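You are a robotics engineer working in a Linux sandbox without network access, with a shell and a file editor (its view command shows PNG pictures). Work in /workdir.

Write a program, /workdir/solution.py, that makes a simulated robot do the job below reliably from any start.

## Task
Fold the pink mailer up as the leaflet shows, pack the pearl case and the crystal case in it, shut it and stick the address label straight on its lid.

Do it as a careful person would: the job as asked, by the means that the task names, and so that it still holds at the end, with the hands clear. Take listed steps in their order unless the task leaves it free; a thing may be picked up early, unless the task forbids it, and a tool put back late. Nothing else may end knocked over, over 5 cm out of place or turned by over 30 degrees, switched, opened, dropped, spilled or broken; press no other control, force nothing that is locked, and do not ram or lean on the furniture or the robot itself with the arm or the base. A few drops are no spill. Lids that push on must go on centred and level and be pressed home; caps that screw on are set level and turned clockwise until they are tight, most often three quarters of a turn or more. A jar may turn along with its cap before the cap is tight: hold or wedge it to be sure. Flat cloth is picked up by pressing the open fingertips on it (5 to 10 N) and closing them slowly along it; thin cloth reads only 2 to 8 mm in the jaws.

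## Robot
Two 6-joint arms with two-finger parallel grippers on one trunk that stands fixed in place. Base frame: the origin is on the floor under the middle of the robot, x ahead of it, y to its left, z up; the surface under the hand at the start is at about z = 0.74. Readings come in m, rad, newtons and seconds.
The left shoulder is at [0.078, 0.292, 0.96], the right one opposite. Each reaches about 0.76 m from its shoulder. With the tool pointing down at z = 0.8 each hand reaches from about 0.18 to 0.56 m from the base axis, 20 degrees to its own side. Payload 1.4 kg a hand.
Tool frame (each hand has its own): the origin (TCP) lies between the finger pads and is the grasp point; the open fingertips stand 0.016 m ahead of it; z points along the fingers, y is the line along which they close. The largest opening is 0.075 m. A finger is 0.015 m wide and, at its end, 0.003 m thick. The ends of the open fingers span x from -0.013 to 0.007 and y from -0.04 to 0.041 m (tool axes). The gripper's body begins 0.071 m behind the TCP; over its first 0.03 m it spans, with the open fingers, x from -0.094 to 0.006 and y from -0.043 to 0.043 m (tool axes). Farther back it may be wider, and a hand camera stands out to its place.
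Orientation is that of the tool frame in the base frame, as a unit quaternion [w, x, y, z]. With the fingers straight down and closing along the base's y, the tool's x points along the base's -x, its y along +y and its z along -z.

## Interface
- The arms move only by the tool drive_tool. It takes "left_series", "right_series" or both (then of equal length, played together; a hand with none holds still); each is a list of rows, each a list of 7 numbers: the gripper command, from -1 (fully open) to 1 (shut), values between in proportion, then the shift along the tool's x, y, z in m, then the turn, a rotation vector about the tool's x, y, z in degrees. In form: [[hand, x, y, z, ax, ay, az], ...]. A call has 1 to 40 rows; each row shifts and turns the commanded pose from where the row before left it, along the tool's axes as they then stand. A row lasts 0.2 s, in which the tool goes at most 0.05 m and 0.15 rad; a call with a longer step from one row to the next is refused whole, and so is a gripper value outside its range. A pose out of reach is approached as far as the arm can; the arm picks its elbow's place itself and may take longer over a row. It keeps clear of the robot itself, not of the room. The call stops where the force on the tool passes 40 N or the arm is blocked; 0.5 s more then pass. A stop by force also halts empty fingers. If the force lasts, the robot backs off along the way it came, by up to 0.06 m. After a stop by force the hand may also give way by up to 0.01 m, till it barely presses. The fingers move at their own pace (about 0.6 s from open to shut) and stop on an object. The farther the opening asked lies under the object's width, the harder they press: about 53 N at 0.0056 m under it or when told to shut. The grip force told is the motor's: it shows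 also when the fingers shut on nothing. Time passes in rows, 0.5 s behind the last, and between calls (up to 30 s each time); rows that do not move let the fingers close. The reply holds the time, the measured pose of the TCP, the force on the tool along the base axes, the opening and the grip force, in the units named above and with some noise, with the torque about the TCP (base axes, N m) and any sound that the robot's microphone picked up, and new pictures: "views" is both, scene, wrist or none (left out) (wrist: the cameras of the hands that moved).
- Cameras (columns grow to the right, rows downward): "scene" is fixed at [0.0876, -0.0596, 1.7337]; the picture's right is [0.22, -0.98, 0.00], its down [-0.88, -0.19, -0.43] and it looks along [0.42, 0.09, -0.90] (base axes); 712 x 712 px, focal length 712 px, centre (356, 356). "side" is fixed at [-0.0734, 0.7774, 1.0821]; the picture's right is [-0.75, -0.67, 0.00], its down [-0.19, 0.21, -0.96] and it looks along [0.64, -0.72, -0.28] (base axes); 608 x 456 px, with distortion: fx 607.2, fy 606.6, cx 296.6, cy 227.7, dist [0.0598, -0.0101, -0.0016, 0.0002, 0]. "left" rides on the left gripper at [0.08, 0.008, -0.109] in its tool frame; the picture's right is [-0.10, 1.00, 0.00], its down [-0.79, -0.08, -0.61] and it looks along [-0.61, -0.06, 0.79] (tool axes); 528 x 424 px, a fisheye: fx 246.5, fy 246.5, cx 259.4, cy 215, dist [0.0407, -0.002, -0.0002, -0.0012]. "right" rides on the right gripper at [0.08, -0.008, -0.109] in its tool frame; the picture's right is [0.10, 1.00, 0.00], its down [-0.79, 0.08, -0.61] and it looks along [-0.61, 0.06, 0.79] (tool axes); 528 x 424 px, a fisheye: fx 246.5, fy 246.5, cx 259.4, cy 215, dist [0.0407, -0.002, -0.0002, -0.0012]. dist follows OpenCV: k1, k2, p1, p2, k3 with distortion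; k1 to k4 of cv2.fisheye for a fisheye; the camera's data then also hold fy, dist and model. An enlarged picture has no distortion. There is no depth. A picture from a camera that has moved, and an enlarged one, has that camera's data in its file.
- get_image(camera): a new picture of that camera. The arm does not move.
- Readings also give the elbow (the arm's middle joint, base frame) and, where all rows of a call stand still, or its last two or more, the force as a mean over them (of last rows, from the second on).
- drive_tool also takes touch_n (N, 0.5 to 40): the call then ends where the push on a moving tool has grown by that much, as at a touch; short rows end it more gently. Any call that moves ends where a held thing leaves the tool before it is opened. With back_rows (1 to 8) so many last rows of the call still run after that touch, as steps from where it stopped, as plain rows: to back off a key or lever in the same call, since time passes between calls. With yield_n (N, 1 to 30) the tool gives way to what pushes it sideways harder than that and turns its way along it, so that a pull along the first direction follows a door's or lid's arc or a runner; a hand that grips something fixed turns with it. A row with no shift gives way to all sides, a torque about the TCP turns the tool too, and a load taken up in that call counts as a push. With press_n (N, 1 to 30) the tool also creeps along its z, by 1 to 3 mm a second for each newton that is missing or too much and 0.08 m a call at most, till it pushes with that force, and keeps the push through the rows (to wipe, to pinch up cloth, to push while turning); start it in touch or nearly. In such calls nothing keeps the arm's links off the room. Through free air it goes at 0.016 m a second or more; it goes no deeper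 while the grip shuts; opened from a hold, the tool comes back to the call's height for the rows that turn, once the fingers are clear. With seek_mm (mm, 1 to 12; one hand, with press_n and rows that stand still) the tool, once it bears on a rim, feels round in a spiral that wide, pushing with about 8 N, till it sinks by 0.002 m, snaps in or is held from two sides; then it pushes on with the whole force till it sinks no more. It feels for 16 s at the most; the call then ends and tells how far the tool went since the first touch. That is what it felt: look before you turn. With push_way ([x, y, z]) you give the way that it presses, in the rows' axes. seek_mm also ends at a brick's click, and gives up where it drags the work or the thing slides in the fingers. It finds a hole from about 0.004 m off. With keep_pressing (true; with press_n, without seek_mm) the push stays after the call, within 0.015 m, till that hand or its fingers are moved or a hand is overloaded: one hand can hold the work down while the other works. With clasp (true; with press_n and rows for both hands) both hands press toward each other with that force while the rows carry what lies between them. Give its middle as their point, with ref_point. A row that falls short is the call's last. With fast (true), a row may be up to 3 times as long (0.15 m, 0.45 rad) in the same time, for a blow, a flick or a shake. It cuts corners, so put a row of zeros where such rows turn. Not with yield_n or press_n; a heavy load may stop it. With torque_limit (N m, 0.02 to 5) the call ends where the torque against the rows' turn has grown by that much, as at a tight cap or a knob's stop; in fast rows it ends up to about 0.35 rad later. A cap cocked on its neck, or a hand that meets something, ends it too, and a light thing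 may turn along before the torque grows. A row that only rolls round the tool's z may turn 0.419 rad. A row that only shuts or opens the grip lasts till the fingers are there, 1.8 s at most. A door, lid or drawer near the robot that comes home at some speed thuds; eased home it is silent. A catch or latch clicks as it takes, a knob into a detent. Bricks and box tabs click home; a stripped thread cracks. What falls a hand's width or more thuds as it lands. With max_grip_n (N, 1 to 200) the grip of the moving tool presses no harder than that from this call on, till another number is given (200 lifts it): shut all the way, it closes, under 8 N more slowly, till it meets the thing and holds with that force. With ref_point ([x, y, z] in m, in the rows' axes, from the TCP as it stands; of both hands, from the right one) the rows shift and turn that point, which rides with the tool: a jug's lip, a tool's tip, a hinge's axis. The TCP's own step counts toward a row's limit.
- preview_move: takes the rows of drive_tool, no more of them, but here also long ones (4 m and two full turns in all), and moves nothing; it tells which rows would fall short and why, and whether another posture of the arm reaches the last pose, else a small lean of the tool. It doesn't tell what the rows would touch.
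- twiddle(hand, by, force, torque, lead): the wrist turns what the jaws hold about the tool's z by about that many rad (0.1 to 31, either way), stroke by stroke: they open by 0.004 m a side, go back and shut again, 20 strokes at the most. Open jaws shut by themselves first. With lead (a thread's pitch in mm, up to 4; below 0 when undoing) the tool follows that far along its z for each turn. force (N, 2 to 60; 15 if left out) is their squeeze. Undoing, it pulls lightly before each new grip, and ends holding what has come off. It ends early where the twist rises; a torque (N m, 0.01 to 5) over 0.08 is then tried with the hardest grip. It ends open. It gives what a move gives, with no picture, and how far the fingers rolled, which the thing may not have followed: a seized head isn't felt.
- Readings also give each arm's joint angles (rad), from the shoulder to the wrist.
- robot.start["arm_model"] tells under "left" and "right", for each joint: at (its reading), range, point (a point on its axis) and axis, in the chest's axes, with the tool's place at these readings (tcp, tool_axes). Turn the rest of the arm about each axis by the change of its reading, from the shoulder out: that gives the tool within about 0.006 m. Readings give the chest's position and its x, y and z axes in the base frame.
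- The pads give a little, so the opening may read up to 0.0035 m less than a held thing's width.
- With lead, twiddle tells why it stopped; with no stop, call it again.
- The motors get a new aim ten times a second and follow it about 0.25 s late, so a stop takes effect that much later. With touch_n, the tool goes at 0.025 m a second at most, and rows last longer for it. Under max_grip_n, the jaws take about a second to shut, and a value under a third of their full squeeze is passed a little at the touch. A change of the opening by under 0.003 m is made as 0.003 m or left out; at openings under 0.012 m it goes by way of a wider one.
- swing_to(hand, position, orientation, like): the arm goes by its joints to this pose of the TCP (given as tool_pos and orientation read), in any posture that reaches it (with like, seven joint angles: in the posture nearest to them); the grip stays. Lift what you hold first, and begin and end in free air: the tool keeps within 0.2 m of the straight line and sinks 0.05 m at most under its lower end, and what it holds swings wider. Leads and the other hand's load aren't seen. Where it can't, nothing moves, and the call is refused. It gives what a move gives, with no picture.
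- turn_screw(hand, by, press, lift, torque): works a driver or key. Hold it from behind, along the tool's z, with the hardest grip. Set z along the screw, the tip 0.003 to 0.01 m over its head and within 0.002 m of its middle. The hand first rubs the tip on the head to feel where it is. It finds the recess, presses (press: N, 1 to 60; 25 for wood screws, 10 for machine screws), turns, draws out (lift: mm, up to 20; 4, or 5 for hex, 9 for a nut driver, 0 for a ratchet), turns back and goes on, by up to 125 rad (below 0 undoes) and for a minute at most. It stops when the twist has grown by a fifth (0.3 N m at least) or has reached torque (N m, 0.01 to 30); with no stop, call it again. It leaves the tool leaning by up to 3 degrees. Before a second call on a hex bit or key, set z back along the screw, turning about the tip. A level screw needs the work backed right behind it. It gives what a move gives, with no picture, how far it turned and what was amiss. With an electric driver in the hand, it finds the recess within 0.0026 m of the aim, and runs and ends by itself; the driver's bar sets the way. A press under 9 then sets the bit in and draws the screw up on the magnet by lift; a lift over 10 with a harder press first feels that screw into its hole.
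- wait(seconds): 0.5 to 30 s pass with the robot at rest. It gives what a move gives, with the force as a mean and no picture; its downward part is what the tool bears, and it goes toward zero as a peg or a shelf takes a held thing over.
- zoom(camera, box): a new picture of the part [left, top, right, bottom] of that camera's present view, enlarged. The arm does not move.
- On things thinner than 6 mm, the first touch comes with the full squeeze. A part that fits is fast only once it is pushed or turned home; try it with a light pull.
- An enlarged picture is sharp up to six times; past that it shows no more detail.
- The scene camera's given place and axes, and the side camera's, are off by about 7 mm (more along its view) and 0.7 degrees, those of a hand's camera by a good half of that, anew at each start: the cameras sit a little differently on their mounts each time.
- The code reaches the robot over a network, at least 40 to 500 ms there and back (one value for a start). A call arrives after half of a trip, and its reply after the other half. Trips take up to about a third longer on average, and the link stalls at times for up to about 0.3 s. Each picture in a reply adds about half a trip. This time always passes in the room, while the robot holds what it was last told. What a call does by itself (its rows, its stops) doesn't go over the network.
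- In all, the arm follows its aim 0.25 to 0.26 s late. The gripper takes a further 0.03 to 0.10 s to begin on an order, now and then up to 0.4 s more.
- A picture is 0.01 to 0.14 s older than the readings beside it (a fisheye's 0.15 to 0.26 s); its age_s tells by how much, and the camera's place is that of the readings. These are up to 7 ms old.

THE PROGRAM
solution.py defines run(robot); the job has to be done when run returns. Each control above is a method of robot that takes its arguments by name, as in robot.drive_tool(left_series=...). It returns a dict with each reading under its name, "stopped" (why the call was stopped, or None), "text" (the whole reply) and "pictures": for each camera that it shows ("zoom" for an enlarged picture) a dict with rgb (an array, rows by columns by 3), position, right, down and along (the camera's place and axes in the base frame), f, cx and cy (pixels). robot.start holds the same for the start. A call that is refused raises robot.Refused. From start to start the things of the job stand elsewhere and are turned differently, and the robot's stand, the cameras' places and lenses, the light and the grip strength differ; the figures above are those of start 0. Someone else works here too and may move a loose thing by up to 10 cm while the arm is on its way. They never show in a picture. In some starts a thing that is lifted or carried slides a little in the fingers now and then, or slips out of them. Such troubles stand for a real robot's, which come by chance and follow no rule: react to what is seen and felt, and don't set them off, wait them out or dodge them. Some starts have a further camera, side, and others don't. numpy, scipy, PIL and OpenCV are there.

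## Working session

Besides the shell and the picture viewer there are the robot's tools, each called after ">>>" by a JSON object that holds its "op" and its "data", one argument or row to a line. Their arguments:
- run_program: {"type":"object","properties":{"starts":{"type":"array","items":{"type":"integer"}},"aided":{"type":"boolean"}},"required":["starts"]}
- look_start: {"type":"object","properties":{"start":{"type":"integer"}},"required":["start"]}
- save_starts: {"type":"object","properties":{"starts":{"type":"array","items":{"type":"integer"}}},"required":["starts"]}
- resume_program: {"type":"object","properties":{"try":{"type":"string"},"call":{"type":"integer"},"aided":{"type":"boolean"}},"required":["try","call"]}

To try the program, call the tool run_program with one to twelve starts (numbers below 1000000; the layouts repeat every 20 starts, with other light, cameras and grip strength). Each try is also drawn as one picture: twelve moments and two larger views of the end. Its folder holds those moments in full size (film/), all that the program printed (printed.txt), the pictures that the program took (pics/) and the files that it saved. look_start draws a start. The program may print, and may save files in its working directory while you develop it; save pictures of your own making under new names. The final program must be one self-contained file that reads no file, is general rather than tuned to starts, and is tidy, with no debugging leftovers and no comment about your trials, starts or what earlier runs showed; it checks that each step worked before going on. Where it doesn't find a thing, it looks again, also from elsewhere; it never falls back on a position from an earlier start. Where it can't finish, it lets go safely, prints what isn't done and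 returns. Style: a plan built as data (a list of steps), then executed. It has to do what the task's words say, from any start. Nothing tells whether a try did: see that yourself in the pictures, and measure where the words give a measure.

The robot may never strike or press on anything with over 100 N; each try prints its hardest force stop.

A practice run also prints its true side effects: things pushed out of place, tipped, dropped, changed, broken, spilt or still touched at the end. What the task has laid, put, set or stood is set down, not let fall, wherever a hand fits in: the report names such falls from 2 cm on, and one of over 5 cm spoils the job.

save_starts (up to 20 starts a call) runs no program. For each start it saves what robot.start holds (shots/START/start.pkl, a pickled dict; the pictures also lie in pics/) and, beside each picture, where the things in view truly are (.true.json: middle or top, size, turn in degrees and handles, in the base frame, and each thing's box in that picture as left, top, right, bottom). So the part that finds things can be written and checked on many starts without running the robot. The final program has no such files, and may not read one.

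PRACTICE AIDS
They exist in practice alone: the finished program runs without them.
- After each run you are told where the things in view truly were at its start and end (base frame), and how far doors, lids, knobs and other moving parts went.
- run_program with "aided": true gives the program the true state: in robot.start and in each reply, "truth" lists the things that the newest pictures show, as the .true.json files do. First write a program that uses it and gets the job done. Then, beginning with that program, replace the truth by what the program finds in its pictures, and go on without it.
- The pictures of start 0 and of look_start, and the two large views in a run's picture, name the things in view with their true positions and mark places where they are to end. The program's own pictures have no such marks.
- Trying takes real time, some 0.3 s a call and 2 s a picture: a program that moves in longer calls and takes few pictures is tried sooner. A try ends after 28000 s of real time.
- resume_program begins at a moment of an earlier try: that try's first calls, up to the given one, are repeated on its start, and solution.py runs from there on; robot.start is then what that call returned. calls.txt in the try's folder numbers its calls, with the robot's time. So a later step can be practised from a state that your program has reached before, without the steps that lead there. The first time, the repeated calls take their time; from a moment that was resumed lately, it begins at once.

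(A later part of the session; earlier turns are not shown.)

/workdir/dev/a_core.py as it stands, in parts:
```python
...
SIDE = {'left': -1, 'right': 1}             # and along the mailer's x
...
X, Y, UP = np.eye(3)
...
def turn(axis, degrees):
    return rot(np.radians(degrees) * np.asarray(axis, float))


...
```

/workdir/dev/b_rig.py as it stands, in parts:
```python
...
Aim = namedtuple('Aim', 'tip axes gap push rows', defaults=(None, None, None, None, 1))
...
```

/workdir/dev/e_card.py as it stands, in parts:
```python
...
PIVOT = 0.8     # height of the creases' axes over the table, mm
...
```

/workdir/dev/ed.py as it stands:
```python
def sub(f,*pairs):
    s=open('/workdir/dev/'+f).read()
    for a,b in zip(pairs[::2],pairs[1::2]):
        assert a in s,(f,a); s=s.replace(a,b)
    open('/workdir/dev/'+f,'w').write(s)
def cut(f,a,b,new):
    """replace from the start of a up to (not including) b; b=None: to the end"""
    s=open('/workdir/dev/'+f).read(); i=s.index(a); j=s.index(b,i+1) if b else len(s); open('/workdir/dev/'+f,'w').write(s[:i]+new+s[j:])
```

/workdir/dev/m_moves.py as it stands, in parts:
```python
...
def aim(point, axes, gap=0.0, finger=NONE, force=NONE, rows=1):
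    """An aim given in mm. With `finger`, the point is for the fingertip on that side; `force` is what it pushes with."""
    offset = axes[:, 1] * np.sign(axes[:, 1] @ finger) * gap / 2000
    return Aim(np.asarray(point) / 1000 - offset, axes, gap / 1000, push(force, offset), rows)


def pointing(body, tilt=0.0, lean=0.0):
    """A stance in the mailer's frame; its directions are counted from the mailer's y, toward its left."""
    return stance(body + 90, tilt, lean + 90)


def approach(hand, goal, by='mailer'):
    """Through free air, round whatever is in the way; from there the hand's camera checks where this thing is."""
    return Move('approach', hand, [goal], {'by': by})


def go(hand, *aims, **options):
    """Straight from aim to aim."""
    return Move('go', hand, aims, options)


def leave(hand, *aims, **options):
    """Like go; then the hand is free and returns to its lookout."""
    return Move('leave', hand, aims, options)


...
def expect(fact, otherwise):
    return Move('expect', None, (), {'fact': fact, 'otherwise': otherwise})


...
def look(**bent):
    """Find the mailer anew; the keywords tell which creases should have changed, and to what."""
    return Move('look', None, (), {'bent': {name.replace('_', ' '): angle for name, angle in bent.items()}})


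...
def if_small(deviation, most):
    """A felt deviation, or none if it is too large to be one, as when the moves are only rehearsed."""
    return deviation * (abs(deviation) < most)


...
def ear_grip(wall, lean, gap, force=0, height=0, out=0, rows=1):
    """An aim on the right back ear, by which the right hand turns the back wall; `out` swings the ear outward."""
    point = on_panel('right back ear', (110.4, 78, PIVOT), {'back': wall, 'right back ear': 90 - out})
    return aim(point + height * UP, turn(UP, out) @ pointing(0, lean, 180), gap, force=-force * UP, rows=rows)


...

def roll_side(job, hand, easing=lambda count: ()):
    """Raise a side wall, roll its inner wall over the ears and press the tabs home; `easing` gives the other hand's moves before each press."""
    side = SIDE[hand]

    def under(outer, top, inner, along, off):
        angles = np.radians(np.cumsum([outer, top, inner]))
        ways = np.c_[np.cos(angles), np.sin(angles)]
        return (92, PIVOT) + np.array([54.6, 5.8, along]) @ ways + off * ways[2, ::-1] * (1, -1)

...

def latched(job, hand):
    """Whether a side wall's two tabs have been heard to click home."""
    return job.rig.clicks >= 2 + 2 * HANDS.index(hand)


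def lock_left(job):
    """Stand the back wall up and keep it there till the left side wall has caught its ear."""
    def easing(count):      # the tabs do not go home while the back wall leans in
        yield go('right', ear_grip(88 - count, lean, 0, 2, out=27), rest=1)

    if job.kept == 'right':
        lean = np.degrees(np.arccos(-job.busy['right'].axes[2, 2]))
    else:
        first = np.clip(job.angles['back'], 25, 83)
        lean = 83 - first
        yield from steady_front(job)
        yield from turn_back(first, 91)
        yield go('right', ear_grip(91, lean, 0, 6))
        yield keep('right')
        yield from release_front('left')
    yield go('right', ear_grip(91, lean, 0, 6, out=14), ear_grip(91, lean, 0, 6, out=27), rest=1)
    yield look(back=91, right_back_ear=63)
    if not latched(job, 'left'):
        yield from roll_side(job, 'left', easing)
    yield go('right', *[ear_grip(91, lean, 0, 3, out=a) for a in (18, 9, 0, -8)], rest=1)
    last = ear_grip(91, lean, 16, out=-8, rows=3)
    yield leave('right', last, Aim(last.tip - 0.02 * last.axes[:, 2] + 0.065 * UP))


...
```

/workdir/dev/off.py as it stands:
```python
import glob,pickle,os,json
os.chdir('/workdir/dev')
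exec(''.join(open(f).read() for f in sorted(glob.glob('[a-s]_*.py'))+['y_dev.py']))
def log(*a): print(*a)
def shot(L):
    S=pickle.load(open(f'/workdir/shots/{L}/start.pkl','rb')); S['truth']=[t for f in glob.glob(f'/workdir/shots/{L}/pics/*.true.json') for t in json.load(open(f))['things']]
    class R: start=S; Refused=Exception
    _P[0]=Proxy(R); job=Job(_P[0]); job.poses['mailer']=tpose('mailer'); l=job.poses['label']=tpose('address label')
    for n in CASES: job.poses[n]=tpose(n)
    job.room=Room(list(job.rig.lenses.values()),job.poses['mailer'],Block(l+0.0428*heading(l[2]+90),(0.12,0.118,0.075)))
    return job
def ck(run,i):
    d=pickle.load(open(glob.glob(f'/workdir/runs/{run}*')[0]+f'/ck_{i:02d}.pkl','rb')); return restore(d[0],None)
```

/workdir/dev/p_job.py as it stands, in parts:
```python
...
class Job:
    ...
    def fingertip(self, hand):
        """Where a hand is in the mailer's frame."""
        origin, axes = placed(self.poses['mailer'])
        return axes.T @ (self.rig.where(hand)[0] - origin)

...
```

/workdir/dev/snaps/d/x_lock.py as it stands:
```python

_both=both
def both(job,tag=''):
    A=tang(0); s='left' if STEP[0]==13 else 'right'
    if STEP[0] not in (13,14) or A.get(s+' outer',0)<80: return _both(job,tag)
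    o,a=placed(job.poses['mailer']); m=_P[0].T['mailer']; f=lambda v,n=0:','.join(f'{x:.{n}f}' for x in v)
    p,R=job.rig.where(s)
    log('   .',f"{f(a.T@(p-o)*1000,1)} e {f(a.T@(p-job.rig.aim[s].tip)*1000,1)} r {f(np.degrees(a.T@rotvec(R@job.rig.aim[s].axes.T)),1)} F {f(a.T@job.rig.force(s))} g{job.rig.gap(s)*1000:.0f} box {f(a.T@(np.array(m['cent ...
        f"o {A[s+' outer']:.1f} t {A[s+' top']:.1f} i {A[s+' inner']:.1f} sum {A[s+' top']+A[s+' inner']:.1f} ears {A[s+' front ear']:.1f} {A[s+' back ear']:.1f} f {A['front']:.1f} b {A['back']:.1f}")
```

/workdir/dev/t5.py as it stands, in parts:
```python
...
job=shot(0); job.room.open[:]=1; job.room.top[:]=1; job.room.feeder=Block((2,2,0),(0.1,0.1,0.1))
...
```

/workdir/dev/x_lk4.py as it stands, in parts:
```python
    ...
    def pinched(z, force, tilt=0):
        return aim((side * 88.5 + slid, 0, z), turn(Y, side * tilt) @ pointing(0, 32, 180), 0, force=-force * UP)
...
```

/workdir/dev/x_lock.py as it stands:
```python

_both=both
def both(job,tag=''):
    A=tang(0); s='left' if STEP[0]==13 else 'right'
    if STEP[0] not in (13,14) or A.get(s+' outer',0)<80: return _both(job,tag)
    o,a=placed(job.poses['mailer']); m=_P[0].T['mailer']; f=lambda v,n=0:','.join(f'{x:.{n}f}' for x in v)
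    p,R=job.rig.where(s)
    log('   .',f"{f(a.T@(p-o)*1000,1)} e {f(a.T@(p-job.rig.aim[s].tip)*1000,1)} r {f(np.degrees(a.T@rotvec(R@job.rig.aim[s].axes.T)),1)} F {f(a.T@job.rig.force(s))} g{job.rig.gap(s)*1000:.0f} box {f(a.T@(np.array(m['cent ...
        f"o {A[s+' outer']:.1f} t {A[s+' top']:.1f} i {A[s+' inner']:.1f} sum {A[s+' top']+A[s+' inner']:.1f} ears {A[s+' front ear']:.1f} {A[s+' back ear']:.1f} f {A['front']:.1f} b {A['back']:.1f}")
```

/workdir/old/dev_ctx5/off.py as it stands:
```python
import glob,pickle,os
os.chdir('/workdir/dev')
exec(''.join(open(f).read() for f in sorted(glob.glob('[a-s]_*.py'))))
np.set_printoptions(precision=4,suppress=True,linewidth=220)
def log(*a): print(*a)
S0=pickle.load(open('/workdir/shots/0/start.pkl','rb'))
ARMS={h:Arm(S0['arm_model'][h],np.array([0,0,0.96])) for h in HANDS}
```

```bash
cd /workdir/dev; cat ../runs/086*/log.txt | cut -c1-220 | tail -60; cat e_card.py
```

```text
[472] === step 13 lock the left side wall cpu 0
[472]   room [  0.326  -0.001 -83.551] -> [  0.39   0.   -90.  ] rating 14
[473]     . l L -42,17,22 e -1,0,-3 F 0.1,-0.1,7.2 g2  | box 6,64,1 -6 t0 b=31 f=90 lbe=92 lfe=96 li=22 rbe=91 rfe=98
[476]   look 389,-0,-90 d-1,-0,0 e-2,-0,0.2 q0.77 
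[478]   gR -0.9,1.4,0.0 q0.73
[482]     . r L -43,-51,22 e -1,0,-3 F -0.1,-0.3,6.2 g2 | R 89,64,33 e -0,1,1 F -0.9,-0.6,-0.1 g26  | box -0,2,1 -0 t0 ri=21
[483]     . r L -43,-51,22 e -1,0,-3 F 0.7,1.3,5.3 g2 | R 89,64,33 e -0,0,1 F 0.4,-2.6,-0.5 g1  | box -0,2,1 -0 t0 
[484]     . r L -43,-49,22 e -1,2,-3 F 0.9,0.7,4.6 g2 | R 87,34,25 e -3,3,-1 F 1.7,-2.7,9.6 g1  | box -2,6,1 2 t0 b=91 rbe=92
[485]     . r L -43,-49,22 e -1,2,-3 F -0.2,1.4,5.2 g2 | R 87,33,24 e -3,2,-2 F 0.9,-3.7,11.0 g1  | box -2,6,1 2 t0 
[486]     . l L -41,-50,94 e 1,2,-1 F -0.1,0.3,-0.3 g24 | R 87,33,24 e -3,2,-2 F 1.3,-3.2,11.1 g1 apart 23 | box -2,6,1 2 t0 f=86
[488]     . r R 96,37,25 e -3,4,-1 F -0.1,0.7,6.8 g1  | box -2,7,1 3 t0 rbe=65
[491]   look 393,1,-88 d4,1,2 e-3,-1,-0.6 q0.78 b=91 rbe=67 ri=25/21
[493]   gL -2.9,1.6,0.0 q0.78
[494]     . l R 99,29,25 e -2,4,-1 F -0.8,0.1,6.2 g1 | L -209,2,6 e 1,2,-1 F 0.6,0.3,1.6 g0  | box -1,3,1 1 t0 
[495]    . -92.7,2.1,60.7 e 1.7,2.1,2.1 r 0.3,-0.5,-0.0 F -1,-1,2 g53 box -0.8,1.9,1.0 0.6 o 89.3 t 7.9 i 36.2 sum 44.1 ears 95.9 91.4 f 86.3 b 91.3
[496]    . -78.9,3.3,50.1 e 2.7,3.3,3.6 r 0.6,-0.5,-0.3 F -2,-1,2 g44 box -0.8,1.9,1.0 0.6 o 90.5 t 24.9 i 52.4 sum 77.3 ears 95.9 91.4 f 86.3 b 91.3
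[497]    . -75.6,5.8,34.5 e 3.4,5.8,4.5 r 0.9,-1.2,-0.0 F -0,1,2 g33 box -0.8,1.9,1.0 0.6 o 90.5 t 49.4 i 78.1 sum 127.5 ears 95.9 91.6 f 86.3 b 91.3
[498]    . -78.6,5.0,30.5 e 3.1,5.0,3.4 r 0.8,-1.0,0.3 F 0,-2,1 g25 box 0.2,1.9,1.0 0.6 o 87.2 t 48.4 i 99.0 sum 147.4 ears 89.8 90.1 f 86.3 b 91.3
[499]    . -81.1,3.6,29.2 e 4.4,3.6,1.8 r 0.7,-1.2,0.1 F 0,0,0 g16 box 1.1,0.8,1.0 1.6 o 89.3 t 47.4 i 115.5 sum 162.9 ears 89.6 89.5 f 86.3 b 91.3
[500]   !! ['stopped in row 4 (left hand): the held thing left the tool; the commanded pose is now the measured one']
[501]    . -84.8,3.6,28.0 e 3.7,3.6,2.0 r 0.6,-0.7,-0.0 F 1,1,1 g8 box 1.1,-1.2,1.0 -0.4 o 90.5 t 54.3 i 123.6 sum 177.9 ears 90.0 90.0 f 86.3 b 91.3
[504]   FRESH pinched {'front': None, 'back': None, 'left top': 55.9, 'left inner': 122.7, 'left outer': 90.5, 'left front ear': 90.0, 'left back ear': 90.0} clicks 0 RF [1.8 1.4 5.8]
[505]    . -80.8,-0.9,39.3 e 1.9,-0.9,-2.7 r -0.3,-0.3,-0.2 F 0,1,-2 g14 box 1.0,-2.2,3.0 0.6 o 89.5 t 44.9 i 118.7 sum 163.6 ears 89.7 89.5 f 86.3 b 91.3
[506]    . -82.1,4.8,47.1 e -1.3,-0.8,-0.7 r -0.2,0.2,0.5 F -2,-0,-1 g30 box -0.9,-0.1,3.0 -1.4 o 88.2 t 39.9 i 112.2 sum 152.1 ears 89.5 89.4 f 86.3 b 91.3
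[507]    . -80.3,11.1,49.5 e -2.0,0.0,-0.7 r 0.2,0.5,0.6 F 1,0,2 g48 box -1.8,2.9,2.0 -3.4 o 87.0 t 41.8 i 103.2 sum 145.0 ears 89.5 89.4 f 86.3 b 91.3
[508]    . -79.8,13.8,48.4 e -0.5,-2.3,-2.3 r -0.9,-0.1,0.3 F -1,-1,6 g48 box -2.7,5.0,1.0 -4.4 o 87.6 t 42.5 i 106.5 sum 149.0 ears 89.5 89.4 f 86.3 b 91.3
[510]   FRESH climbed {'front': None, 'back': None, 'left top': 42.7, 'left inner': 106.3, 'left outer': 87.6, 'left front ear': 89.5, 'left back ear': 89.4} clicks 0 RF [-0.6  0.1  6.9]
[511]    . -80.1,11.7,43.9 e 2.5,-2.0,-2.6 r -0.7,-0.7,-0.0 F -1,-0,4 g58 box -2.7,4.0,1.0 -4.4 o 89.3 t 48.5 i 115.4 sum 163.9 ears 89.4 89.5 f 86.3 b 91.3
[512]    . -82.8,12.6,42.5 e 5.7,-0.7,-3.2 r -0.1,-2.0,0.8 F 1,-1,4 g58 box -2.7,5.0,1.0 -4.4 o 90.5 t 57.4 i 122.1 sum 179.5 ears 90.0 90.0 f 86.3 b 91.3
[514]   FRESH swung {'front': None, 'back': None, 'left top': 57.6, 'left inner': 121.9, 'left outer': 90.5, 'left front ear': 90.0, 'left back ear': 90.0} clicks 0 RF [-1.1  0.1  8.7]
[515]    . -83.3,11.1,38.9 e 5.2,-2.1,-5.8 r -0.2,-1.7,0.5 F 3,-2,15 g58 box -2.7,5.0,1.0 -4.4 o 89.9 t 70.6 i 109.5 sum 180.1 ears 89.5 89.5 f 86.3 b 91.3
[517]   FRESH pressed 10 {'front': None, 'back': None, 'left top': 70.8, 'left inner': 109.3, 'left outer': 89.9, 'left front ear': 89.5, 'left back ear': 89.5} clicks 0 RF [0.3 0.  8.1]
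[518]    . -84.1,10.5,37.8 e 4.4,-2.7,-6.9 r -0.3,-1.4,0.6 F 4,-3,20 g58 box -2.7,5.0,1.0 -4.4 o 89.8 t 71.6 i 108.6 sum 180.2 ears 89.5 89.5 f 86.3 b 91.3
[520]   FRESH pressed 14 {'front': None, 'back': None, 'left top': 71.7, 'left inner': 108.4, 'left outer': 89.8, 'left front ear': 89.5, 'left back ear': 89.5} clicks 0 RF [1.  1.1 6.5]
[521]    . -84.4,11.4,37.7 e 4.1,-1.9,-7.0 r -0.1,-1.8,1.1 F 4,-1,18 g58 box -3.6,8.0,1.0 -3.4 o 89.8 t 72.0 i 108.2 sum 180.2 ears 89.5 89.5 f 86.3 b 91.3
[523]   FRESH eased 0 {'front': None, 'back': None, 'left top': 72.0, 'left inner': 108.1, 'left outer': 89.8, 'left front ear': 89.5, 'left back ear': 89.5} clicks 0 RF [-4.8 -1.5  8.7]
[524]   !! ['heard: click, click']
[524]    . -83.8,11.7,36.7 e 4.6,-1.5,-8.0 r -0.2,-1.9,1.0 F 3,-1,17 g58 box -3.5,9.0,1.0 -3.4 o 89.6 t 88.2 i 92.3 sum 180.5 ears 89.4 89.5 f 86.3 b 91.3
[526]   FRESH eased 3 {'front': None, 'back': None, 'left top': 88.2, 'left inner': 92.3, 'left outer': 89.7, 'left front ear': 89.5, 'left back ear': 89.5} clicks 2 RF [-3.2  0.3  5.2]
[526] Traceback line 2558, in _quit < line 1891, in perform < line 2268, in lock < line 2376, in attempt < line 2485, in run ValueError: quit


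# ---------------------------------------------------------------- the mailer as hinged panels

def cut_panels():
    """Each panel's parent, a point on its crease, the way it runs from there when flat, and its outline (mm)."""
    def band(half, near, far):
        return [(-half, near), (half, near), (half, far), (-half, far)]

    def both(half):
        return [tuple(p) for p in mirrored(half) * 1000]

    panels = {'base': (None, (0, 0), (0, 0), band(92, -52.4, 52.4)),
              'front': ('base', (0, -52.4), (0, -1), both(NOTCH + [(89.4, -106.3), (89.4, -52.4)])),
              'back': ('base', (0, 52.4), (0, 1), band(89.4, 52.4, 106.4)),
              'lid': ('back', (0, 106.4), (0, 1), band(82.4, 106.4, 207.3)),
              'tuck': ('lid', (0, 207.3), (0, 1), both(TUCK))}
    parts = [('front ear', 'front', 89.4, [(x, -y) for x, y in EAR]), ('back ear', 'back', 89.4, EAR),
             ('wing', 'lid', 82.4, WING), ('outer', 'base', 92, [(92, -53), (146.6, -53), (146.6, 53), (92, 53)]),
             ('top', 'outer', 146.6, [(146.6, -49.7), (152.4, -49.7), (152.4, 49.7), (146.6, 49.7)]),
             ('inner', 'top', 152.4, [(152.4, -49.7), (204.7, -46.6), (204.7, 46.6), (152.4, 49.7)])]
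    for side, way in (('left', -1), ('right', 1)):
        for name, parent, crease, outline in parts:
            panels[f'{side} {name}'] = (parent if parent in panels else f'{side} {parent}', (way * crease, 0), (way, 0),
                                        [(way * x, y) for x, y in outline])
    return panels


PANELS = cut_panels()
PIVOT = 0.8     # height of the creases' axes over the table, mm


def fold(angles):
    """Turn and shift (mm) that take each panel from the flat blank to its place at these crease angles."""
    moves = {'base': (np.eye(3), np.zeros(3))}
    for name, (parent, crease, way, _) in list(PANELS.items())[1:]:
        spin, point = turn(np.cross([*way, 0], UP), angles.get(name, 0.0)), np.array([*crease, PIVOT])
        axes, shift = moves[parent]
        moves[name] = (axes @ spin, axes @ (point - spin @ point) + shift)
    return moves


def on_panel(name, point, angles):
    """Where a point of the flat blank (mm) lies when it is folded."""
    axes, shift = fold(angles)[name]
    return axes @ point + shift


def cover_panels(step=9.0):
    """Points all over each panel of the flat blank (mm)."""
    covers = {}
    for name, (_, _, _, outline) in PANELS.items():
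        outline = np.array(outline, np.float32)
        lines = [np.linspace(a, b, int((b - a) / step) + 2) for a, b in zip(outline.min(0), outline.max(0))]
        points = [p for p in np.stack(np.meshgrid(*lines), -1).reshape(-1, 2) if cv2.pointPolygonTest(outline, p.tolist(), True) > -0.1]
        covers[name] = np.array([(*p, PIVOT) for p in points + list(outline)])
    return covers


COVERS = cover_panels()


def card_points(angles, outline=False):
    """Points on the folded card, or only its panels' corners, in the mailer's frame (m)."""
    parts = {name: COVERS[name][-len(PANELS[name][3]):] if outline else COVERS[name] for name in PANELS}
    return np.vstack([parts[name] @ axes.T + shift for name, (axes, shift) in fold(angles).items()]) / 1000
```

```bash
cd /workdir/dev; python3 - <<'E'
import sys; sys.path.insert(0,'/workdir/dev')
from ed import *
cut('m_moves.py','def roll_side(','def latched(','''def roll_side(job, hand, easing=()):
    """Raise a side wall, roll its inner wall over the ears and press the tabs home; `easing` are the other hand's moves once it is pinched."""
    side = SIDE[hand]

    def under(outer, top, inner, along, off):
        angles = np.radians(np.cumsum([outer, top, inner]))
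        ways = np.c_[np.cos(angles), np.sin(angles)]
        return (92, PIVOT) + np.array([54.6, 5.8, along]) @ ways + off * ways[2, ::-1] * (1, -1)

    def rolling(point, tilt, gap):
        axes = turn(Y, side * tilt) @ pointing(0, np.interp(tilt, [45, 62], [32, 20]), 180)
        return aim((side * point[0], 0, point[1]), axes, gap, -side * X)

    def roll(*stations, rest=1, **options):
        return go(hand, *[rolling(*s) for s in stations], step=0.007, swing=0.07, rest=rest, **options)

    def astride(height, gap, force=0, rows=1):
        return aim((side * 89.1 + slid, 0, height), pointing(0, 32, 180), gap, force=-force * UP, rows=rows)

    def on_top(height, force=0, spin=84, rows=1):
        axes = turn(Y, -side * 6) @ pointing(side * spin, 25, 180)
        return aim((side * 87 + slid, 15, 59 + height), axes, force=-force * UP, rows=rows)

    slid = 0
    yield approach(hand, rolling((212, 70), 45, 0))
    yield roll(((210, 7), 45, 0))
    yield roll(((196, 8), 45, 0), ((192, 22), 45, 0), ((185, 36), 45, 0), (under(22, 11, 31, 40, 2), 45, 20),
               (under(37, 17, 36, 38, 2), 45, 50), (under(55, 30, 40, 36, 1), 45, 50), ((76, 77), 45, 52))
    yield roll(((66, 62), 45, 44))
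    yield roll(((64, 46), 36, 38), ((64, 38), 28, 34))
    yield roll(((70, 30), 14, 24))
    for _ in range(3):
        yield roll(((78, 24), 4, 18), ((81, 14), 0, 16))
        yield go(hand, astride(14, 0), rest=4, max_grip_n=30)
        slid += if_small(1000 * job.fingertip(hand)[0] - side * 89.1 - slid, 9)
        yield from easing
        yield go(hand, astride(14, 0, 10), astride(13, 0, 20), rest=2)
        for grip in (22, 16, 12):      # as the pads begin to slip, they draw the tabs into the mouths of their slots
            yield go(hand, Aim(), rest=3, max_grip_n=grip)
        yield go(hand, astride(10, 0), rest=1)
        yield go(hand, astride(10, 18, rows=3), rest=1)
        yield go(hand, astride(70, 18), step=0.01, rest=1)
        yield go(hand, on_top(12), rest=1, settle=True)
        yield go(hand, on_top(0, rows=3), rest=1)
        for force in (8, 14, 20):
            yield go(hand, on_top(0, force), rest=2)
            if latched(job, hand):
                return (yield leave(hand, on_top(0), on_top(45)))
        yield go(hand, on_top(0), on_top(14), rolling((70, 72), 14, 44), rolling((66, 40), 14, 36), step=0.01)
    yield leave(hand, rolling((66, 100), 14, 44))
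    yield look(**{f'{hand} outer': 51, f'{hand} top': 40, f'{hand} inner': 72})
    yield expect(latched(job, hand), f'the {hand} wall has not clicked home')


''')
sub('m_moves.py','''    def easing(count):      # the tabs do not go home while the back wall leans in
        yield go('right', ear_grip(88 - count, lean, 0, 2, out=27), rest=1)

''','','''        yield from roll_side(job, 'left', easing)
''','''        yield from roll_side(job, 'left', [go('right', ear_grip(86, lean, 0, 2, out=27), rest=1)])    # no tab goes home while the back wall leans in
''')
E
./bld -r 083_start31 13 -s 15 x_lock.py; cat t5.py | head -30
```

```text
resume: try 083_start31 call 472
built 156289
exec(open('off.py').read())
job=shot(0); job.room.open[:]=1; job.room.top[:]=1; job.room.feeder=Block((2,2,0),(0.1,0.1,0.1))
job.rig.travel=None
for i,(name,fn,*a) in enumerate(PLAN):
    if fn is bend: wanted,moves,*args=a; mv=moves(job,*args); upd={k:v[1] for k,v in wanted.items()}
    elif fn is lock: mv=a[1](job); upd={f'{a[0]} {n}':89.7 for n in('outer','top','inner')}|{'back':89.4}
    else: continue
    aims=rehearse(mv); out=[]
    for yaw in (-102,-90,-78):
      for y in (-0.06,0,0.06):
        xs=np.arange(0.25,0.50,0.005); s=job.slack(aims,np.array([(x,y,yaw) for x in xs])); ok=xs[s>0]
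        out.append(f'{ok.min()*1000:.0f}-{ok.max()*1000:.0f}' if len(ok) else '   -   ')
      out.append('|')
    print(i,name[:22].ljust(22),' '.join(out)); job.angles.update(upd)
```

```bash
cd /workdir/dev; python3 t5.py 2>&1 | grep -i lock
```

```text
13 lock the left side wal 420-440    -       -    | 340-410 350-385    -    |    -       -       -    |
14 lock the right side wa 395-495 395-495 395-485 | 340-495 340-495 340-495 | 320-495 320-495 320-495 |
```

>>> {"op": "resume_program", "data": {
  "try": "083_start31",
  "call": 472,
  "aided": true
}}

```text
start 31: the program ran to its end; ended at 1420 s after 203 calls; force stops 4, the hardest at 46 N; side effects: none; picture: runs/088_start31/film.png
truly, at the start (base frame, m): pink mailer middle [0.295, 0.009, 0.741], turned -109.0 degrees; pearl case middle [0.511, 0.131, 0.748], turned 86.0 degrees; pink mailer inside top [0.299, 0.008, 0.742], turned -109.0 degrees; crystal case middle [0.341, 0.292, 0.748], turned -116.0 degrees; address label middle [0.339, -0.295, 0.815], turned -78.0 degrees; pink mailer left outer wall middle [0.334, 0.122, 0.741], turned to -0.0 degrees (shut 90.0, open 0.0); pink mailer left wall top middle [0.344, 0.151, 0.741], turned to 0.0 degrees (shut 90.0, open 0.0); pink mailer left front ear middle [0.258, 0.14, 0.741], turned to -0.0 degrees (shut 90.0, open 0.0); pink mailer left inner wall middle [0.353, 0.179, 0.741], turned to 0.0 degrees (shut 90.0, open 0.0); pink mailer left back ear middle [0.405, 0.09, 0.741], turned to 0.0 degrees (shut 90.0, open 0.0); pink mailer front wall middle [0.22, 0.035, 0.741], turned to 0.0 degrees (shut 90.0, open 0.0); pink mailer right outer wall middle [0.257, -0.104, 0.741], turned to -0.0 degrees (shut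 90.0, open 0.0); pink mailer right wall top middle [0.247, -0.132, 0.741], turned to 0.0 degrees (shut 90.0, open 0.0); pink mailer right front ear middle [0.185, -0.072, 0.741], turned to -0.0 degrees (shut 90.0, open 0.0); pink mailer back wall middle [0.371, -0.016, 0.741], turned to -0.0 degrees (shut 90.0, open 0.0); pink mailer right inner wall middle [0.238, -0.16, 0.741], turned to 0.0 degrees (shut 90.0, open 0.0)
truly, at the end (base frame, m): pink mailer middle [0.441, -0.005, 0.741], turned -90.0 degrees; pearl case middle [0.503, 0.324, 0.748], turned -1.0 degrees; pink mailer inside top [0.445, -0.004, 0.742], turned -90.0 degrees; crystal case middle [0.327, 0.399, 0.748], turned -139.0 degrees; address label middle [0.338, -0.295, 0.815], turned -78.0 degrees; label feeder middle [0.381, -0.286, 0.777], turned -78.0 degrees; pink mailer right inner wall middle [0.442, -0.181, 0.753], turned to 23.6 degrees (shut 90.0, open 0.0); pink mailer left inner wall middle [0.439, 0.139, 0.783], turned to 73.0 degrees (shut 90.0, open 0.0); pink mailer right wall top middle [0.442, -0.154, 0.742], turned to 1.2 degrees (shut 90.0, open 0.0); pink mailer right front ear middle [0.41, -0.091, 0.768], turned to 97.4 degrees (shut 90.0, open 0.0); pink mailer left wall top middle [0.439, 0.143, 0.755], turned to 17.1 degrees (shut 90.0, open 0.0); pink mailer right outer wall middle [0.442, -0.124, 0.741], turned to 0.2 degrees (shut 90.0, open 0.0); pink mailer left front ear middle [0.408, 0.087, 0.768], turned to 84.2 degrees (shut 90.0, open 0.0); pink mailer right back ear middle [0.495, -0.099, 0.775], turned to 76.3 degrees (shut 90.0, open 0.0); pink mailer right lid wing middle [0.565, -0.106, 0.82], turned to 0.2 degrees (shut 90.0, open 0.0); pink mailer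 left outer wall middle [0.44, 0.114, 0.748], turned to 13.3 degrees (shut 90.0, open 0.0)
truly, parts that move: pink mailer left outer wall turns from 90 (shut) to 0 (open) degrees: -0 at the start, -0 to 90.9 on the way, 13.3 at the end; pink mailer left wall top turns from 90 (shut) to 0 (open) degrees: 0 at the start, -9.2 to 87.3 on the way, 17.1 at the end; pink mailer left front ear turns from 90 (shut) to 0 (open) degrees: -0 at the start, -0 to 136.1 on the way, 84.2 at the end; pink mailer left inner wall turns from 90 (shut) to 0 (open) degrees: 0 at the start, 0 to 129.6 on the way, 73 at the end; pink mailer left back ear turns from 90 (shut) to 0 (open) degrees: 0 at the start, 0 to 106.3 on the way, 90 at the end; pink mailer front wall turns from 90 (shut) to 0 (open) degrees: 0 at the start, 0 to 89.9 on the way, 86.1 at the end; pink mailer right outer wall turns from 90 (shut) to 0 (open) degrees: -0 at the start, -1 to 1 on the way, 0.2 at the end; pink mailer right wall top turns from 90 (shut) to 0 (open) degrees: 0 at the start, 0 to 1.6 on the way, 1.2 at the end
```

```bash
cd /workdir/dev; cat ../runs/088*/log.txt | cut -c1-200 | head -75
```

```text
[472] === step 13 lock the left side wall cpu 0
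[472]   room [  0.326  -0.001 -83.551] -> [  0.39   0.   -90.  ] rating 14
[473]     . l L -42,15,22 e -1,-1,-3 F -1.5,-1.2,6.8 g2  | box 5,64,1 -6 t0 b=31 f=90 lbe=92 lfe=96 li=22 rbe=91 rfe=98
[476]   look 388,1,-90 d-2,1,0 e-2,-0,0.3 q0.77 
[478]   gR -0.8,1.6,0.0 q0.72
[482]     . r L -42,-51,22 e -1,-1,-3 F -1.1,-1.2,7.1 g2 | R 89,62,32 e -0,-2,-0 F -0.3,2.3,-0.7 g26  | box -0,2,1 -0 t0 ri=21
[483]     . r L -42,-51,22 e -1,-1,-3 F -0.5,-0.9,6.6 g2 | R 89,63,33 e -0,-0,1 F 0.5,-1.5,0.5 g1  | box -0,2,1 -0 t0 
[484]     . r L -42,-51,22 e -0,-0,-3 F 0.1,-0.1,6.1 g2 | R 90,29,26 e 1,-2,-0 F 0.7,-3.0,7.5 g1  | box -0,3,1 1 t0 b=91
[485]     . r L -42,-51,22 e -0,-0,-3 F -0.8,0.5,4.2 g2 | R 90,28,25 e 1,-3,-1 F 0.1,-4.7,11.8 g1  | box -0,3,1 1 t0 
[486]     . l L -41,-50,94 e 1,2,-1 F -0.8,-0.2,-1.1 g24 | R 90,28,25 e 1,-3,-1 F -0.1,-3.4,10.1 g1 apart 23 | box -0,3,1 1 t0 f=86
[488]     . r R 100,31,25 e 1,-2,-1 F 0.8,-2.8,10.5 g1  | box -0,3,1 1 t0 rbe=64
[491]   look 389,-0,-89 d1,-1,1 e-2,-1,-0.0 q0.81 b=91 rbe=65 ri=26/21
[493]   gL -4.3,1.0,0.0 q0.77
[494]     . l R 99,29,26 e 1,-2,-0 F -0.7,1.2,6.0 g1 | L -209,2,6 e 1,2,-1 F 0.2,-0.7,0.0 g0  | box -1,2,1 0 t0 
[495]    . -92.4,2.2,60.9 e 2.0,2.2,2.2 r 0.2,-0.3,-0.4 F -1,-1,2 g53 box -1.2,2.0,1.0 0.0 o 87.7 t 8.3 i 38.4 sum 46.7 ears 95.9 91.4 f 86.3 b 91.0
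[496]    . -79.0,3.8,50.2 e 2.5,3.8,3.7 r 0.7,-0.9,-0.1 F -2,-1,3 g44 box -1.2,2.0,1.0 0.0 o 90.5 t 24.3 i 52.4 sum 76.7 ears 95.9 91.4 f 86.3 b 91.0
[497]    . -74.9,5.9,35.0 e 4.1,5.9,5.0 r 1.0,-1.2,-0.1 F 0,1,0 g33 box -0.2,2.0,1.0 0.0 o 90.4 t 55.7 i 71.2 sum 126.9 ears 95.9 91.4 f 86.3 b 91.0
[498]    . -78.4,4.8,30.0 e 3.2,4.8,2.9 r 0.8,-1.1,0.4 F 1,1,0 g25 box -0.2,2.0,1.0 1.0 o 87.2 t 59.7 i 88.8 sum 148.5 ears 89.8 90.1 f 86.3 b 91.0
[499]    . -82.2,4.6,16.8 e 6.8,4.6,2.8 r 0.9,-1.7,-0.1 F -0,-0,1 g17 box -0.3,1.0,1.0 1.0 o 89.5 t 59.1 i 110.8 sum 169.9 ears 89.6 89.5 f 86.3 b 91.0
[500]    . -84.3,4.6,16.2 e 4.8,4.6,2.2 r 0.8,-1.2,-0.1 F 2,2,1 g7 box -0.3,1.0,1.0 1.0 o 90.3 t 60.8 i 118.9 sum 179.7 ears 89.7 89.7 f 86.3 b 91.0
[501]    . -85.1,4.5,16.2 e 4.0,4.5,2.2 r 0.9,-1.0,0.3 F 2,1,2 g7 box -1.2,2.0,1.0 1.0 o 90.3 t 60.8 i 119.0 sum 179.8 ears 89.8 89.7 f 86.3 b 91.0
[502]    . -90.1,-3.0,6.3 e -5.8,-3.0,-6.7 r -0.5,0.8,0.4 F -2,-5,35 g7 box -1.2,2.0,1.0 1.0 o 90.3 t 61.2 i 118.6 sum 179.8 ears 89.8 89.8 f 86.3 b 91.0
[503]    . -89.9,-2.9,6.3 e -5.6,-2.9,-6.7 r -0.5,0.7,0.4 F -3,-3,33 g7 box -1.2,2.0,1.0 1.0 o 90.3 t 61.2 i 118.6 sum 179.8 ears 89.8 89.7 f 86.3 b 91.0
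[504]    . -89.9,-2.9,6.3 e -5.6,-2.9,-6.7 r -0.5,0.7,0.4 F -2,-4,34 g7 box -1.2,2.0,1.0 1.0 o 90.3 t 61.2 i 118.5 sum 179.7 ears 89.8 89.7 f 86.3 b 91.0
[505]    . -89.9,-2.8,6.3 e -5.6,-2.8,-6.7 r -0.5,0.7,0.4 F -2,-5,34 g7 box -1.2,2.0,1.0 1.0 o 90.3 t 61.3 i 118.5 sum 179.8 ears 89.8 89.7 f 86.3 b 91.0
[506]    . -84.8,5.9,14.7 e -0.5,5.9,4.7 r 1.4,0.5,0.9 F -3,-3,8 g7 box -1.2,3.0,1.0 1.0 o 90.4 t 61.6 i 118.2 sum 179.8 ears 89.8 89.8 f 86.3 b 91.0
[507]    . -85.0,6.6,16.2 e -0.7,6.6,6.2 r 1.8,0.6,0.9 F 1,-0,-1 g18 box -1.2,3.0,1.0 1.0 o 89.8 t 57.1 i 115.3 sum 172.4 ears 89.7 89.5 f 86.3 b 91.0
[508]     . l R 98,31,27 e -1,-4,-1 F 0.9,-1.1,2.1 g1 | L -83,1,69 e 1,1,-1 F -0.0,-0.7,-0.5 g18  | box -3,2,2 1 t1 lbe=89 lfe=89 li=72 lo=60 lt=35
[512]     . l R 102,33,27 e 3,-2,-1 F 0.7,0.4,1.7 g1 | L -83,15,71 e -0,-0,0 F -0.7,0.6,-0.7 g0  | box 5,4,1 2 t0 lo=51 rbe=66
[513]     . l R 102,33,27 e 3,-2,-1 F 0.3,0.1,1.4 g1 | L -82,15,60 e -0,-0,1 F 0.0,0.3,0.5 g0  | box 5,4,1 2 t0 li=79 lt=36
[514]     . l R 101,33,27 e 2,-2,-1 F 0.2,-0.1,0.8 g1 | L -83,10,54 e -0,-5,-5 F 0.3,-0.0,7.5 g0  | box 5,4,1 2 t0 li=82 lt=39
[515]     . l R 101,33,27 e 2,-2,-1 F 0.6,0.3,0.9 g1 | L -84,10,53 e -2,-5,-6 F 0.8,0.1,16.7 g0  | box 5,4,1 2 t0 
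[516]     . l R 101,33,27 e 2,-2,-1 F 0.4,0.9,0.7 g1 | L -86,7,50 e -4,-8,-9 F 1.1,-1.7,25.7 g0  | box 5,4,1 2 t0 
[517]     . l R 108,39,29 e 9,3,1 F 3.5,0.5,1.7 g2 | L -85,11,48 e -1,11,12 F -8.6,-9.1,26.5 g36  | box 12,14,2 0 t1 lfe=87 li=61 lo=47 lt=59
[518]   !! ['stopped in row 3 (left hand): the force on the tool passed its limit at 42 N (the readings are from after the stop); the commanded pose is now the measured one']
[518]     . l R 110,41,30 e 0,0,0 F 0.7,1.0,0.7 g1 | L -83,20,54 e 0,0,0 F -2.0,-1.8,5.5 g33  | box 13,18,3 -1 t1 lfe=91 li=76 lo=49 lt=44
[518]   TROUBLE a hand was stopped: stopped in row 3 (left hand): the force on the tool passed its limit at 42 N (the readings are from after the stop); the commanded pose is now the measured one
[524]   look 401,-12,-89 d12,-11,-0 e-3,-2,-0.1 q0.61 b=90 lbe=-1 lo=84 lt=1 li=21
[525]     . r R 97,32,25 e -2,-2,-1 F -0.9,1.4,5.7 g1  | box -3,4,1 1 t0 rbe=63 ri=24
[528]   look 402,-10,-88 d1,1,1 e-3,-2,0.1 q0.64 b=90 lbe=91 lo=76 rbe=66
[530]   gL -5.9,1.5,0.0 q0.58
[531]     . l R 99,28,25 e -2,-2,-1 F -0.1,0.7,6.1 g1 | L -210,-1,6 e -0,-1,-1 F 0.2,-1.4,0.3 g0  | box -2,3,1 -0 t0 li=70 lo=42 lt=34
[532]     . l R 103,30,25 e 2,0,-1 F 2.0,1.8,6.6 g2 | L -99,7,63 e -5,7,4 F -8.5,-3.1,9.9 g53  | box 5,6,1 -0 t0 lfe=96 li=63 lo=45 lt=58 rbe=65
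[533]    . -67.6,8.1,73.1 e 13.9,8.1,26.6 r 4.0,-5.5,-1.8 F -1,-4,12 g43 box 5.8,7.0,1.0 -0.1 o 87.8 t 70.9 i 56.2 sum 127.1 ears 96.1 90.4 f 86.2 b 91.1
[534]   !! ['stopped in row 6 (left hand): the force on the tool passed its limit at 41 N (the readings are from after the stop); the commanded pose is now the measured one']
[534]    . -63.7,24.9,68.0 e 0.0,0.0,0.0 r 0.0,0.0,0.0 F -3,1,4 g33 box 6.1,14.0,2.0 -3.1 o 90.9 t 46.2 i 56.5 sum 102.7 ears 100.4 106.3 f 86.2 b 91.1
[534]   TROUBLE a hand was stopped: stopped in row 6 (left hand): the force on the tool passed its limit at 41 N (the readings are from after the stop); the commanded pose is now the measured one
[540]   look 411,-17,-90 d9,-7,-2 e-2,-2,-0.0 q0.63 b=90 lo=71 lt=32 li=22 rfe=102/98 ri=30/24
[540]   room [  0.411  -0.017 -90.018] -> [  0.41   0.   -90.  ] rating 14
[541]    . -257.2,-90.6,190.0 e -0.5,0.2,-0.0 r -0.2,-0.0,0.2 F 0,0,0 g75 box -18.3,-5.7,2.0 6.0 o 90.9 t 37.6 i 56.8 sum 94.4 ears 96.1 92.1 f 85.9 b 91.2
[544]   look 402,0,-84 d-8,0,6 e-3,-1,-0.2 q0.71 lfe=-4 lo=52 lt=69
[545]    . -247.0,-57.1,189.9 e -0.4,0.2,-0.1 r -0.2,0.0,0.2 F -0,-0,-0 g75 box -0.5,3.9,1.0 1.2 o 90.9 t 37.6 i 56.8 sum 94.4 ears 96.1 92.1 f 85.9 b 91.4
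[548]   look 403,0,-83 d1,0,1 e-3,-1,0.1 q0.73 b=90 rbe=65 ri=30/24
[550]   gL -2.5,3.7,0.0 q0.59
[551]     . l R 99,29,24 e -1,-2,-2 F 1.4,-1.4,8.9 g1 | L -211,-0,7 e -1,-0,-0 F 0.4,0.6,0.2 g0  | box -0,2,1 1 t0 li=57 lo=52 lt=38
[552]     . l R 98,29,24 e -1,-2,-2 F 0.8,-1.8,8.5 g1 | L -97,-1,56 e -2,-1,-2 F 0.3,-0.4,0.8 g53  | box -0,2,1 1 t0 lbe=92 lo=57
[553]     . l R 98,29,24 e -2,-2,-2 F 0.5,-1.4,9.6 g1 | L -84,-0,45 e -2,-0,-1 F -1.0,0.1,1.5 g44  | box -0,2,1 1 t0 li=66 lo=74
[554]    . -78.4,0.7,31.9 e 0.6,0.7,1.8 r 0.1,-0.4,-0.1 F -0,0,1 g35 box -0.4,2.4,1.0 0.9 o 84.2 t 41.6 i 91.6 sum 133.2 ears 90.6 91.5 f 85.9 b 91.4
[555]    . -80.3,1.0,28.6 e 1.4,1.0,1.5 r 0.3,-0.5,-0.1 F 0,0,1 g24 box 0.6,2.3,1.0 0.9 o 87.8 t 50.6 i 101.5 sum 152.1 ears 89.7 89.4 f 85.9 b 91.4
[556]    . -84.1,2.0,16.1 e 4.9,2.0,2.1 r 0.2,-1.5,-0.2 F 0,0,0 g15 box 0.6,2.3,1.0 0.9 o 89.8 t 57.1 i 114.9 sum 172.0 ears 89.7 89.5 f 85.9 b 91.4
[557]    . -86.1,2.4,15.0 e 3.0,2.4,1.0 r 0.1,-0.6,0.1 F 0,-1,2 g7 box -0.4,2.4,1.0 0.9 o 89.9 t 69.8 i 110.3 sum 180.1 ears 89.5 89.5 f 85.9 b 91.4
[558]    . -86.9,2.4,15.0 e 2.2,2.4,1.0 r 0.3,-0.7,0.6 F -1,-2,3 g7 box -1.2,3.5,1.0 1.9 o 89.9 t 69.8 i 110.4 sum 180.2 ears 89.5 89.5 f 85.9 b 91.4
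[559]    . -92.5,-4.7,5.3 e -6.4,-4.7,-7.7 r -0.5,0.8,0.5 F -1,-3,31 g7 box -1.2,3.5,1.0 1.9 o 90.0 t 70.4 i 109.8 sum 180.2 ears 89.5 89.5 f 85.9 b 91.4
[560]    . -92.6,-4.6,5.3 e -6.5,-4.6,-7.7 r -0.5,0.8,0.5 F -1,-4,32 g7 box -1.2,3.5,1.0 1.9 o 90.0 t 70.4 i 109.8 sum 180.2 ears 89.5 89.5 f 85.9 b 91.4
[561]    . -92.6,-4.6,5.3 e -6.5,-4.6,-7.7 r -0.5,0.8,0.5 F -1,-3,30 g7 box -1.2,3.5,1.0 1.9 o 90.0 t 70.5 i 109.7 sum 180.2 ears 89.5 89.5 f 85.9 b 91.4
[562]    . -92.6,-4.5,5.3 e -6.5,-4.5,-7.7 r -0.5,0.8,0.5 F -1,-3,30 g7 box -1.2,3.5,1.0 1.9 o 90.0 t 70.5 i 109.7 sum 180.2 ears 89.5 89.5 f 85.9 b 91.4
[563]    . -87.2,4.3,14.3 e -1.1,4.3,4.3 r 1.4,0.2,0.6 F -1,-0,2 g7 box -1.1,4.5,1.0 0.9 o 90.3 t 70.7 i 109.5 sum 180.2 ears 89.8 89.7 f 85.9 b 91.4
[564]    . -84.4,2.2,13.1 e 1.7,2.2,3.1 r 0.6,-0.8,0.4 F -0,-1,2 g18 box -1.1,4.5,1.0 0.9 o 89.3 t 62.4 i 106.3 sum 168.7 ears 89.7 89.4 f 85.9 b 91.4
[565]     . l R 96,32,26 e -3,-3,-2 F 0.3,-1.3,3.7 g1 | L -87,-2,69 e -1,-2,-1 F 2.4,1.3,-0.1 g18  | box -4,4,2 1 t1 lbe=89 lfe=89 li=71 lo=57
[567]     . l R 96,32,26 e -3,-3,-2 F 0.4,-1.0,4.4 g1 | L -83,15,71 e 1,0,-0 F -0.6,-0.2,0.5 g0  | box -4,5,2 1 t0 lo=52 rbe=63
[568]     . l R 96,32,26 e -3,-3,-2 F -0.1,-1.1,3.8 g1 | L -83,15,60 e 1,0,1 F 0.6,0.1,1.0 g0  | box -4,5,2 1 t0 li=79 lo=50 lt=41
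[569]     . l R 96,32,26 e -3,-3,-2 F 1.1,0.4,2.2 g1 | L -83,14,55 e 1,-1,-4 F 1.4,0.4,9.9 g0  | box -4,4,1 1 t0 lfe=91 li=83 lt=38
[570]     . l R 96,32,26 e -3,-3,-2 F 0.0,0.0,2.7 g1 | L -84,14,53 e 0,-1,-6 F 2.2,-1.5,18.8 g0  | box -4,4,1 1 t0 li=88 lo=52 lt=32
[571]     . l R 96,32,26 e -3,-3,-2 F -0.9,2.2,2.0 g1 | L -86,12,50 e -2,-3,-9 F 2.6,-4.0,26.8 g0  | box -4,4,1 1 t0 lfe=94 li=92 lt=28
[572]     . l R 102,36,26 e 3,0,-2 F 3.7,0.8,2.2 g2 | L -85,15,50 e -2,15,14 F -8.9,-11.4,32.1 g36  | box -1,23,1 -7 t0 li=30 lo=47 lt=87 rbe=57
```

```bash
cd /workdir/dev; cat g_room.py; cat off.py; cat t6.py
```

```text
# ---------------------------------------------------------------- the room that the hands have

Block = namedtuple('Block', 'pose size foot', defaults=(0.0,))
BEAM = [Block((0.085, 0, 0), (0.17, 0.86, 0.085), 0.06), Block((0.0, 0, 0), (0.18, 0.3, 0.6))] + [
    Block((0.078, y, 0), (0.09, 0.1, 0.15), 0.14) for y in (-0.292, 0.292)]
HULL = np.array(  # balls that fill the hand: x, y, z from the fingertips' middle, radius (mm), and which finger they ride on
    [(85, 0, -134, 20, 0), (40, 0, -138, 9, 0), (-43, 0, -125, 30, 0), (-43, 0, -190, 34, 0)]
    + [(x, side * 35, z, 15, 0) for side in (-1, 1) for x, z in ((-3, -98), (-44, -98), (-84, -93))]
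    + [(x, side * y, z, r, side) for side in (-1, 1) for x, y, z, r in (
        (1, 1, -4, 5), (1, 3, -24, 7), (-20, 3, -24, 6), (-2, 7, -48, 11), (-44, 7, -52, 10), (-4, 14, -76, 15), (-82, 14, -78, 16))], float)
BALLS = HULL[:, 3] / 1000
FINGERTIPS = HULL[:, 2] > -10
LEAN_BACK = 0.4     # how far things that stand on the table give way per m of height; the leaflet leans back by more


def hull(tips, axes, gaps):
    """The middles of the hand's balls."""
    local = HULL[:, :3] / 1000 + np.asarray(gaps)[..., None, None] / 2 * HULL[:, 4:] * Y
    return tips[..., None, :] + local @ np.swapaxes(axes, -1, -2)


def apart(arms, poses):
    """How far the two hands and wrists are from each other at these poses: {hand: (tips, axes, gaps)}."""
    balls = []
    for hand, (tips, axes, gaps) in poses.items():
        (_, _, joint, wrist, _), _ = arms[hand].chain(arms[hand].posture(tips, axes))
        motor = unit(np.cross(wrist - joint, np.cross(UP, wrist - arms[hand].foot)))
        balls.append(np.concatenate([hull(tips, axes, gaps), np.stack([joint, wrist, wrist + 0.07 * motor], -2)], -2))
    radii = np.r_[BALLS, 0.038, 0.036, 0.036]
    gaps = np.linalg.norm(balls[0][..., None, :] - balls[1][..., None, :, :], axis=-1) - radii[:, None] - radii
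    return np.nan_to_num(gaps, nan=1.0).min((-1, -2))


def from_blocks(blocks, points):
    """How far points are from the nearest of these upright blocks; negative inside."""
    least = np.full(points.shape[:-1], 1.0)
    for pose, size, foot in blocks:
        origin, axes = placed(pose)
        out = np.abs((points - origin) @ axes - (foot + size[2] / 2) * UP) - np.array(size) / 2
        least = np.minimum(least, np.linalg.norm(np.maximum(out, 0), axis=-1) + np.minimum(out.max(-1), 0))
    return least


def depth_in(mask):
    """How far each cell of the map lies inside the mask; negative outside."""
    return (distance_transform_edt(mask) - distance_transform_edt(~mask)) * CELL


def on_map(chart, points):
    return map_coordinates(chart, np.moveaxis(points[..., :2] - GRID[0, 0, :2], -1, 0) / CELL, order=1, mode='nearest')


def disc(radius):
    return cv2.getStructuringElement(cv2.MORPH_ELLIPSE, (2 * int(radius / CELL) + 1,) * 2)


class Room:
    """A map of the bare table top, and the things on it that must not be touched."""

    def __init__(self, views, mailer, feeder):
        self.feeder = feeder
        bare = np.any([view.from_above(view.colours.wood) > 0.5 for view in views], 0).astype(np.uint8)
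        bare = cv2.morphologyEx(bare, cv2.MORPH_OPEN, disc(0.005))
        corners = (in_room(mailer, np.c_[OUTLINE, 0 * OUTLINE[:, 0]]) - GRID[0, 0])[:, 1::-1] / CELL
        blank = cv2.fillPoly(np.zeros_like(bare), [corners.round().astype(np.int32)], 1)
        _, parts = cv2.connectedComponents(bare | cv2.dilate(blank, disc(0.005)) | (from_blocks([feeder], GRID) < 0.02))
        top = cv2.morphologyEx((parts == parts[blank > 0][0]).astype(np.uint8), cv2.MORPH_CLOSE, disc(0.045)) > 0
        self.top = depth_in(top)
        self.open = depth_in(top | (GRID[..., 0] < 0.3))

    def clearance(self, points):
        """How far points are from the feeder, from the robot's body and from whatever else stands on the table."""
        return np.minimum(from_blocks(BEAM + [self.feeder], points), on_map(self.open, points) + LEAN_BACK * (points[..., 2] - TABLE))
import glob,pickle,os,json
os.chdir('/workdir/dev')
exec(''.join(open(f).read() for f in sorted(glob.glob('[a-s]_*.py'))+['y_dev.py']))
def log(*a): print(*a)
def shot(L):
    S=pickle.load(open(f'/workdir/shots/{L}/start.pkl','rb')); S['truth']=[t for f in glob.glob(f'/workdir/shots/{L}/pics/*.true.json') for t in json.load(open(f))['things']]
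    class R: start=S; Refused=Exception
    _P[0]=Proxy(R); job=Job(_P[0]); job.poses['mailer']=tpose('mailer'); l=job.poses['label']=tpose('address label')
    for n in CASES: job.poses[n]=tpose(n)
    job.room=Room(list(job.rig.lenses.values()),job.poses['mailer'],Block(l+0.0428*heading(l[2]+90),(0.12,0.118,0.075)))
    return job
def ck(run,i):
    d=pickle.load(open(glob.glob(f'/workdir/runs/{run}*')[0]+f'/ck_{i:02d}.pkl','rb')); return restore(d[0],None)
import sys
exec(open('off.py').read())
job=shot(0); job.room.open[:]=1; job.room.top[:]=1; job.room.feeder=Block((2,2,0),(0.1,0.1,0.1))
job.rig.travel=None
STEP_=int(sys.argv[1]); poses=[np.array(eval(a),float)*[.001,.001,1] for a in sys.argv[2:]]
for i,(name,fn,*a) in enumerate(PLAN):
    if fn is bend: wanted,moves,*args=a; mv=moves(job,*args); upd={k:v[1] for k,v in wanted.items()}
    elif fn is lock: mv=a[1](job); upd={f'{a[0]} {n}':89.7 for n in('outer','top','inner')}|{'back':89.4}
    else: continue
    aims=rehearse(mv)
    if i==STEP_:
        for pose in poses:
            print('pose',pose)
            for hand,(tips,axes,gaps) in aims.items():
                arm=job.rig.arms[hand]; T=in_room(pose,tips); A=placed(pose)[1]@axes
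                lw=job.leeway(hand,T,A,gaps); P=arm.read_at(T,A); J=arm.at+(P-arm.home)@arm.to_joints.T
                room=np.minimum(J-arm.range[:,0],arm.range[:,1]-J)
                bad=np.argsort(lw)[:4]
                for k in bad:
                    if lw[k]<0.004: print('  ',hand,k,(tips[k]*1000).round(),'z',axes[k][:,2].round(2),'x',axes[k][:,0].round(2),f'lw {lw[k]*1000:.0f} joint {np.nanargmin(room[k]) if not np.isnan(room[k]).all() else -1} m {arm.margin(P[k]):.2f} q {J[k].round(2)}')
    job.angles.update(upd)
```

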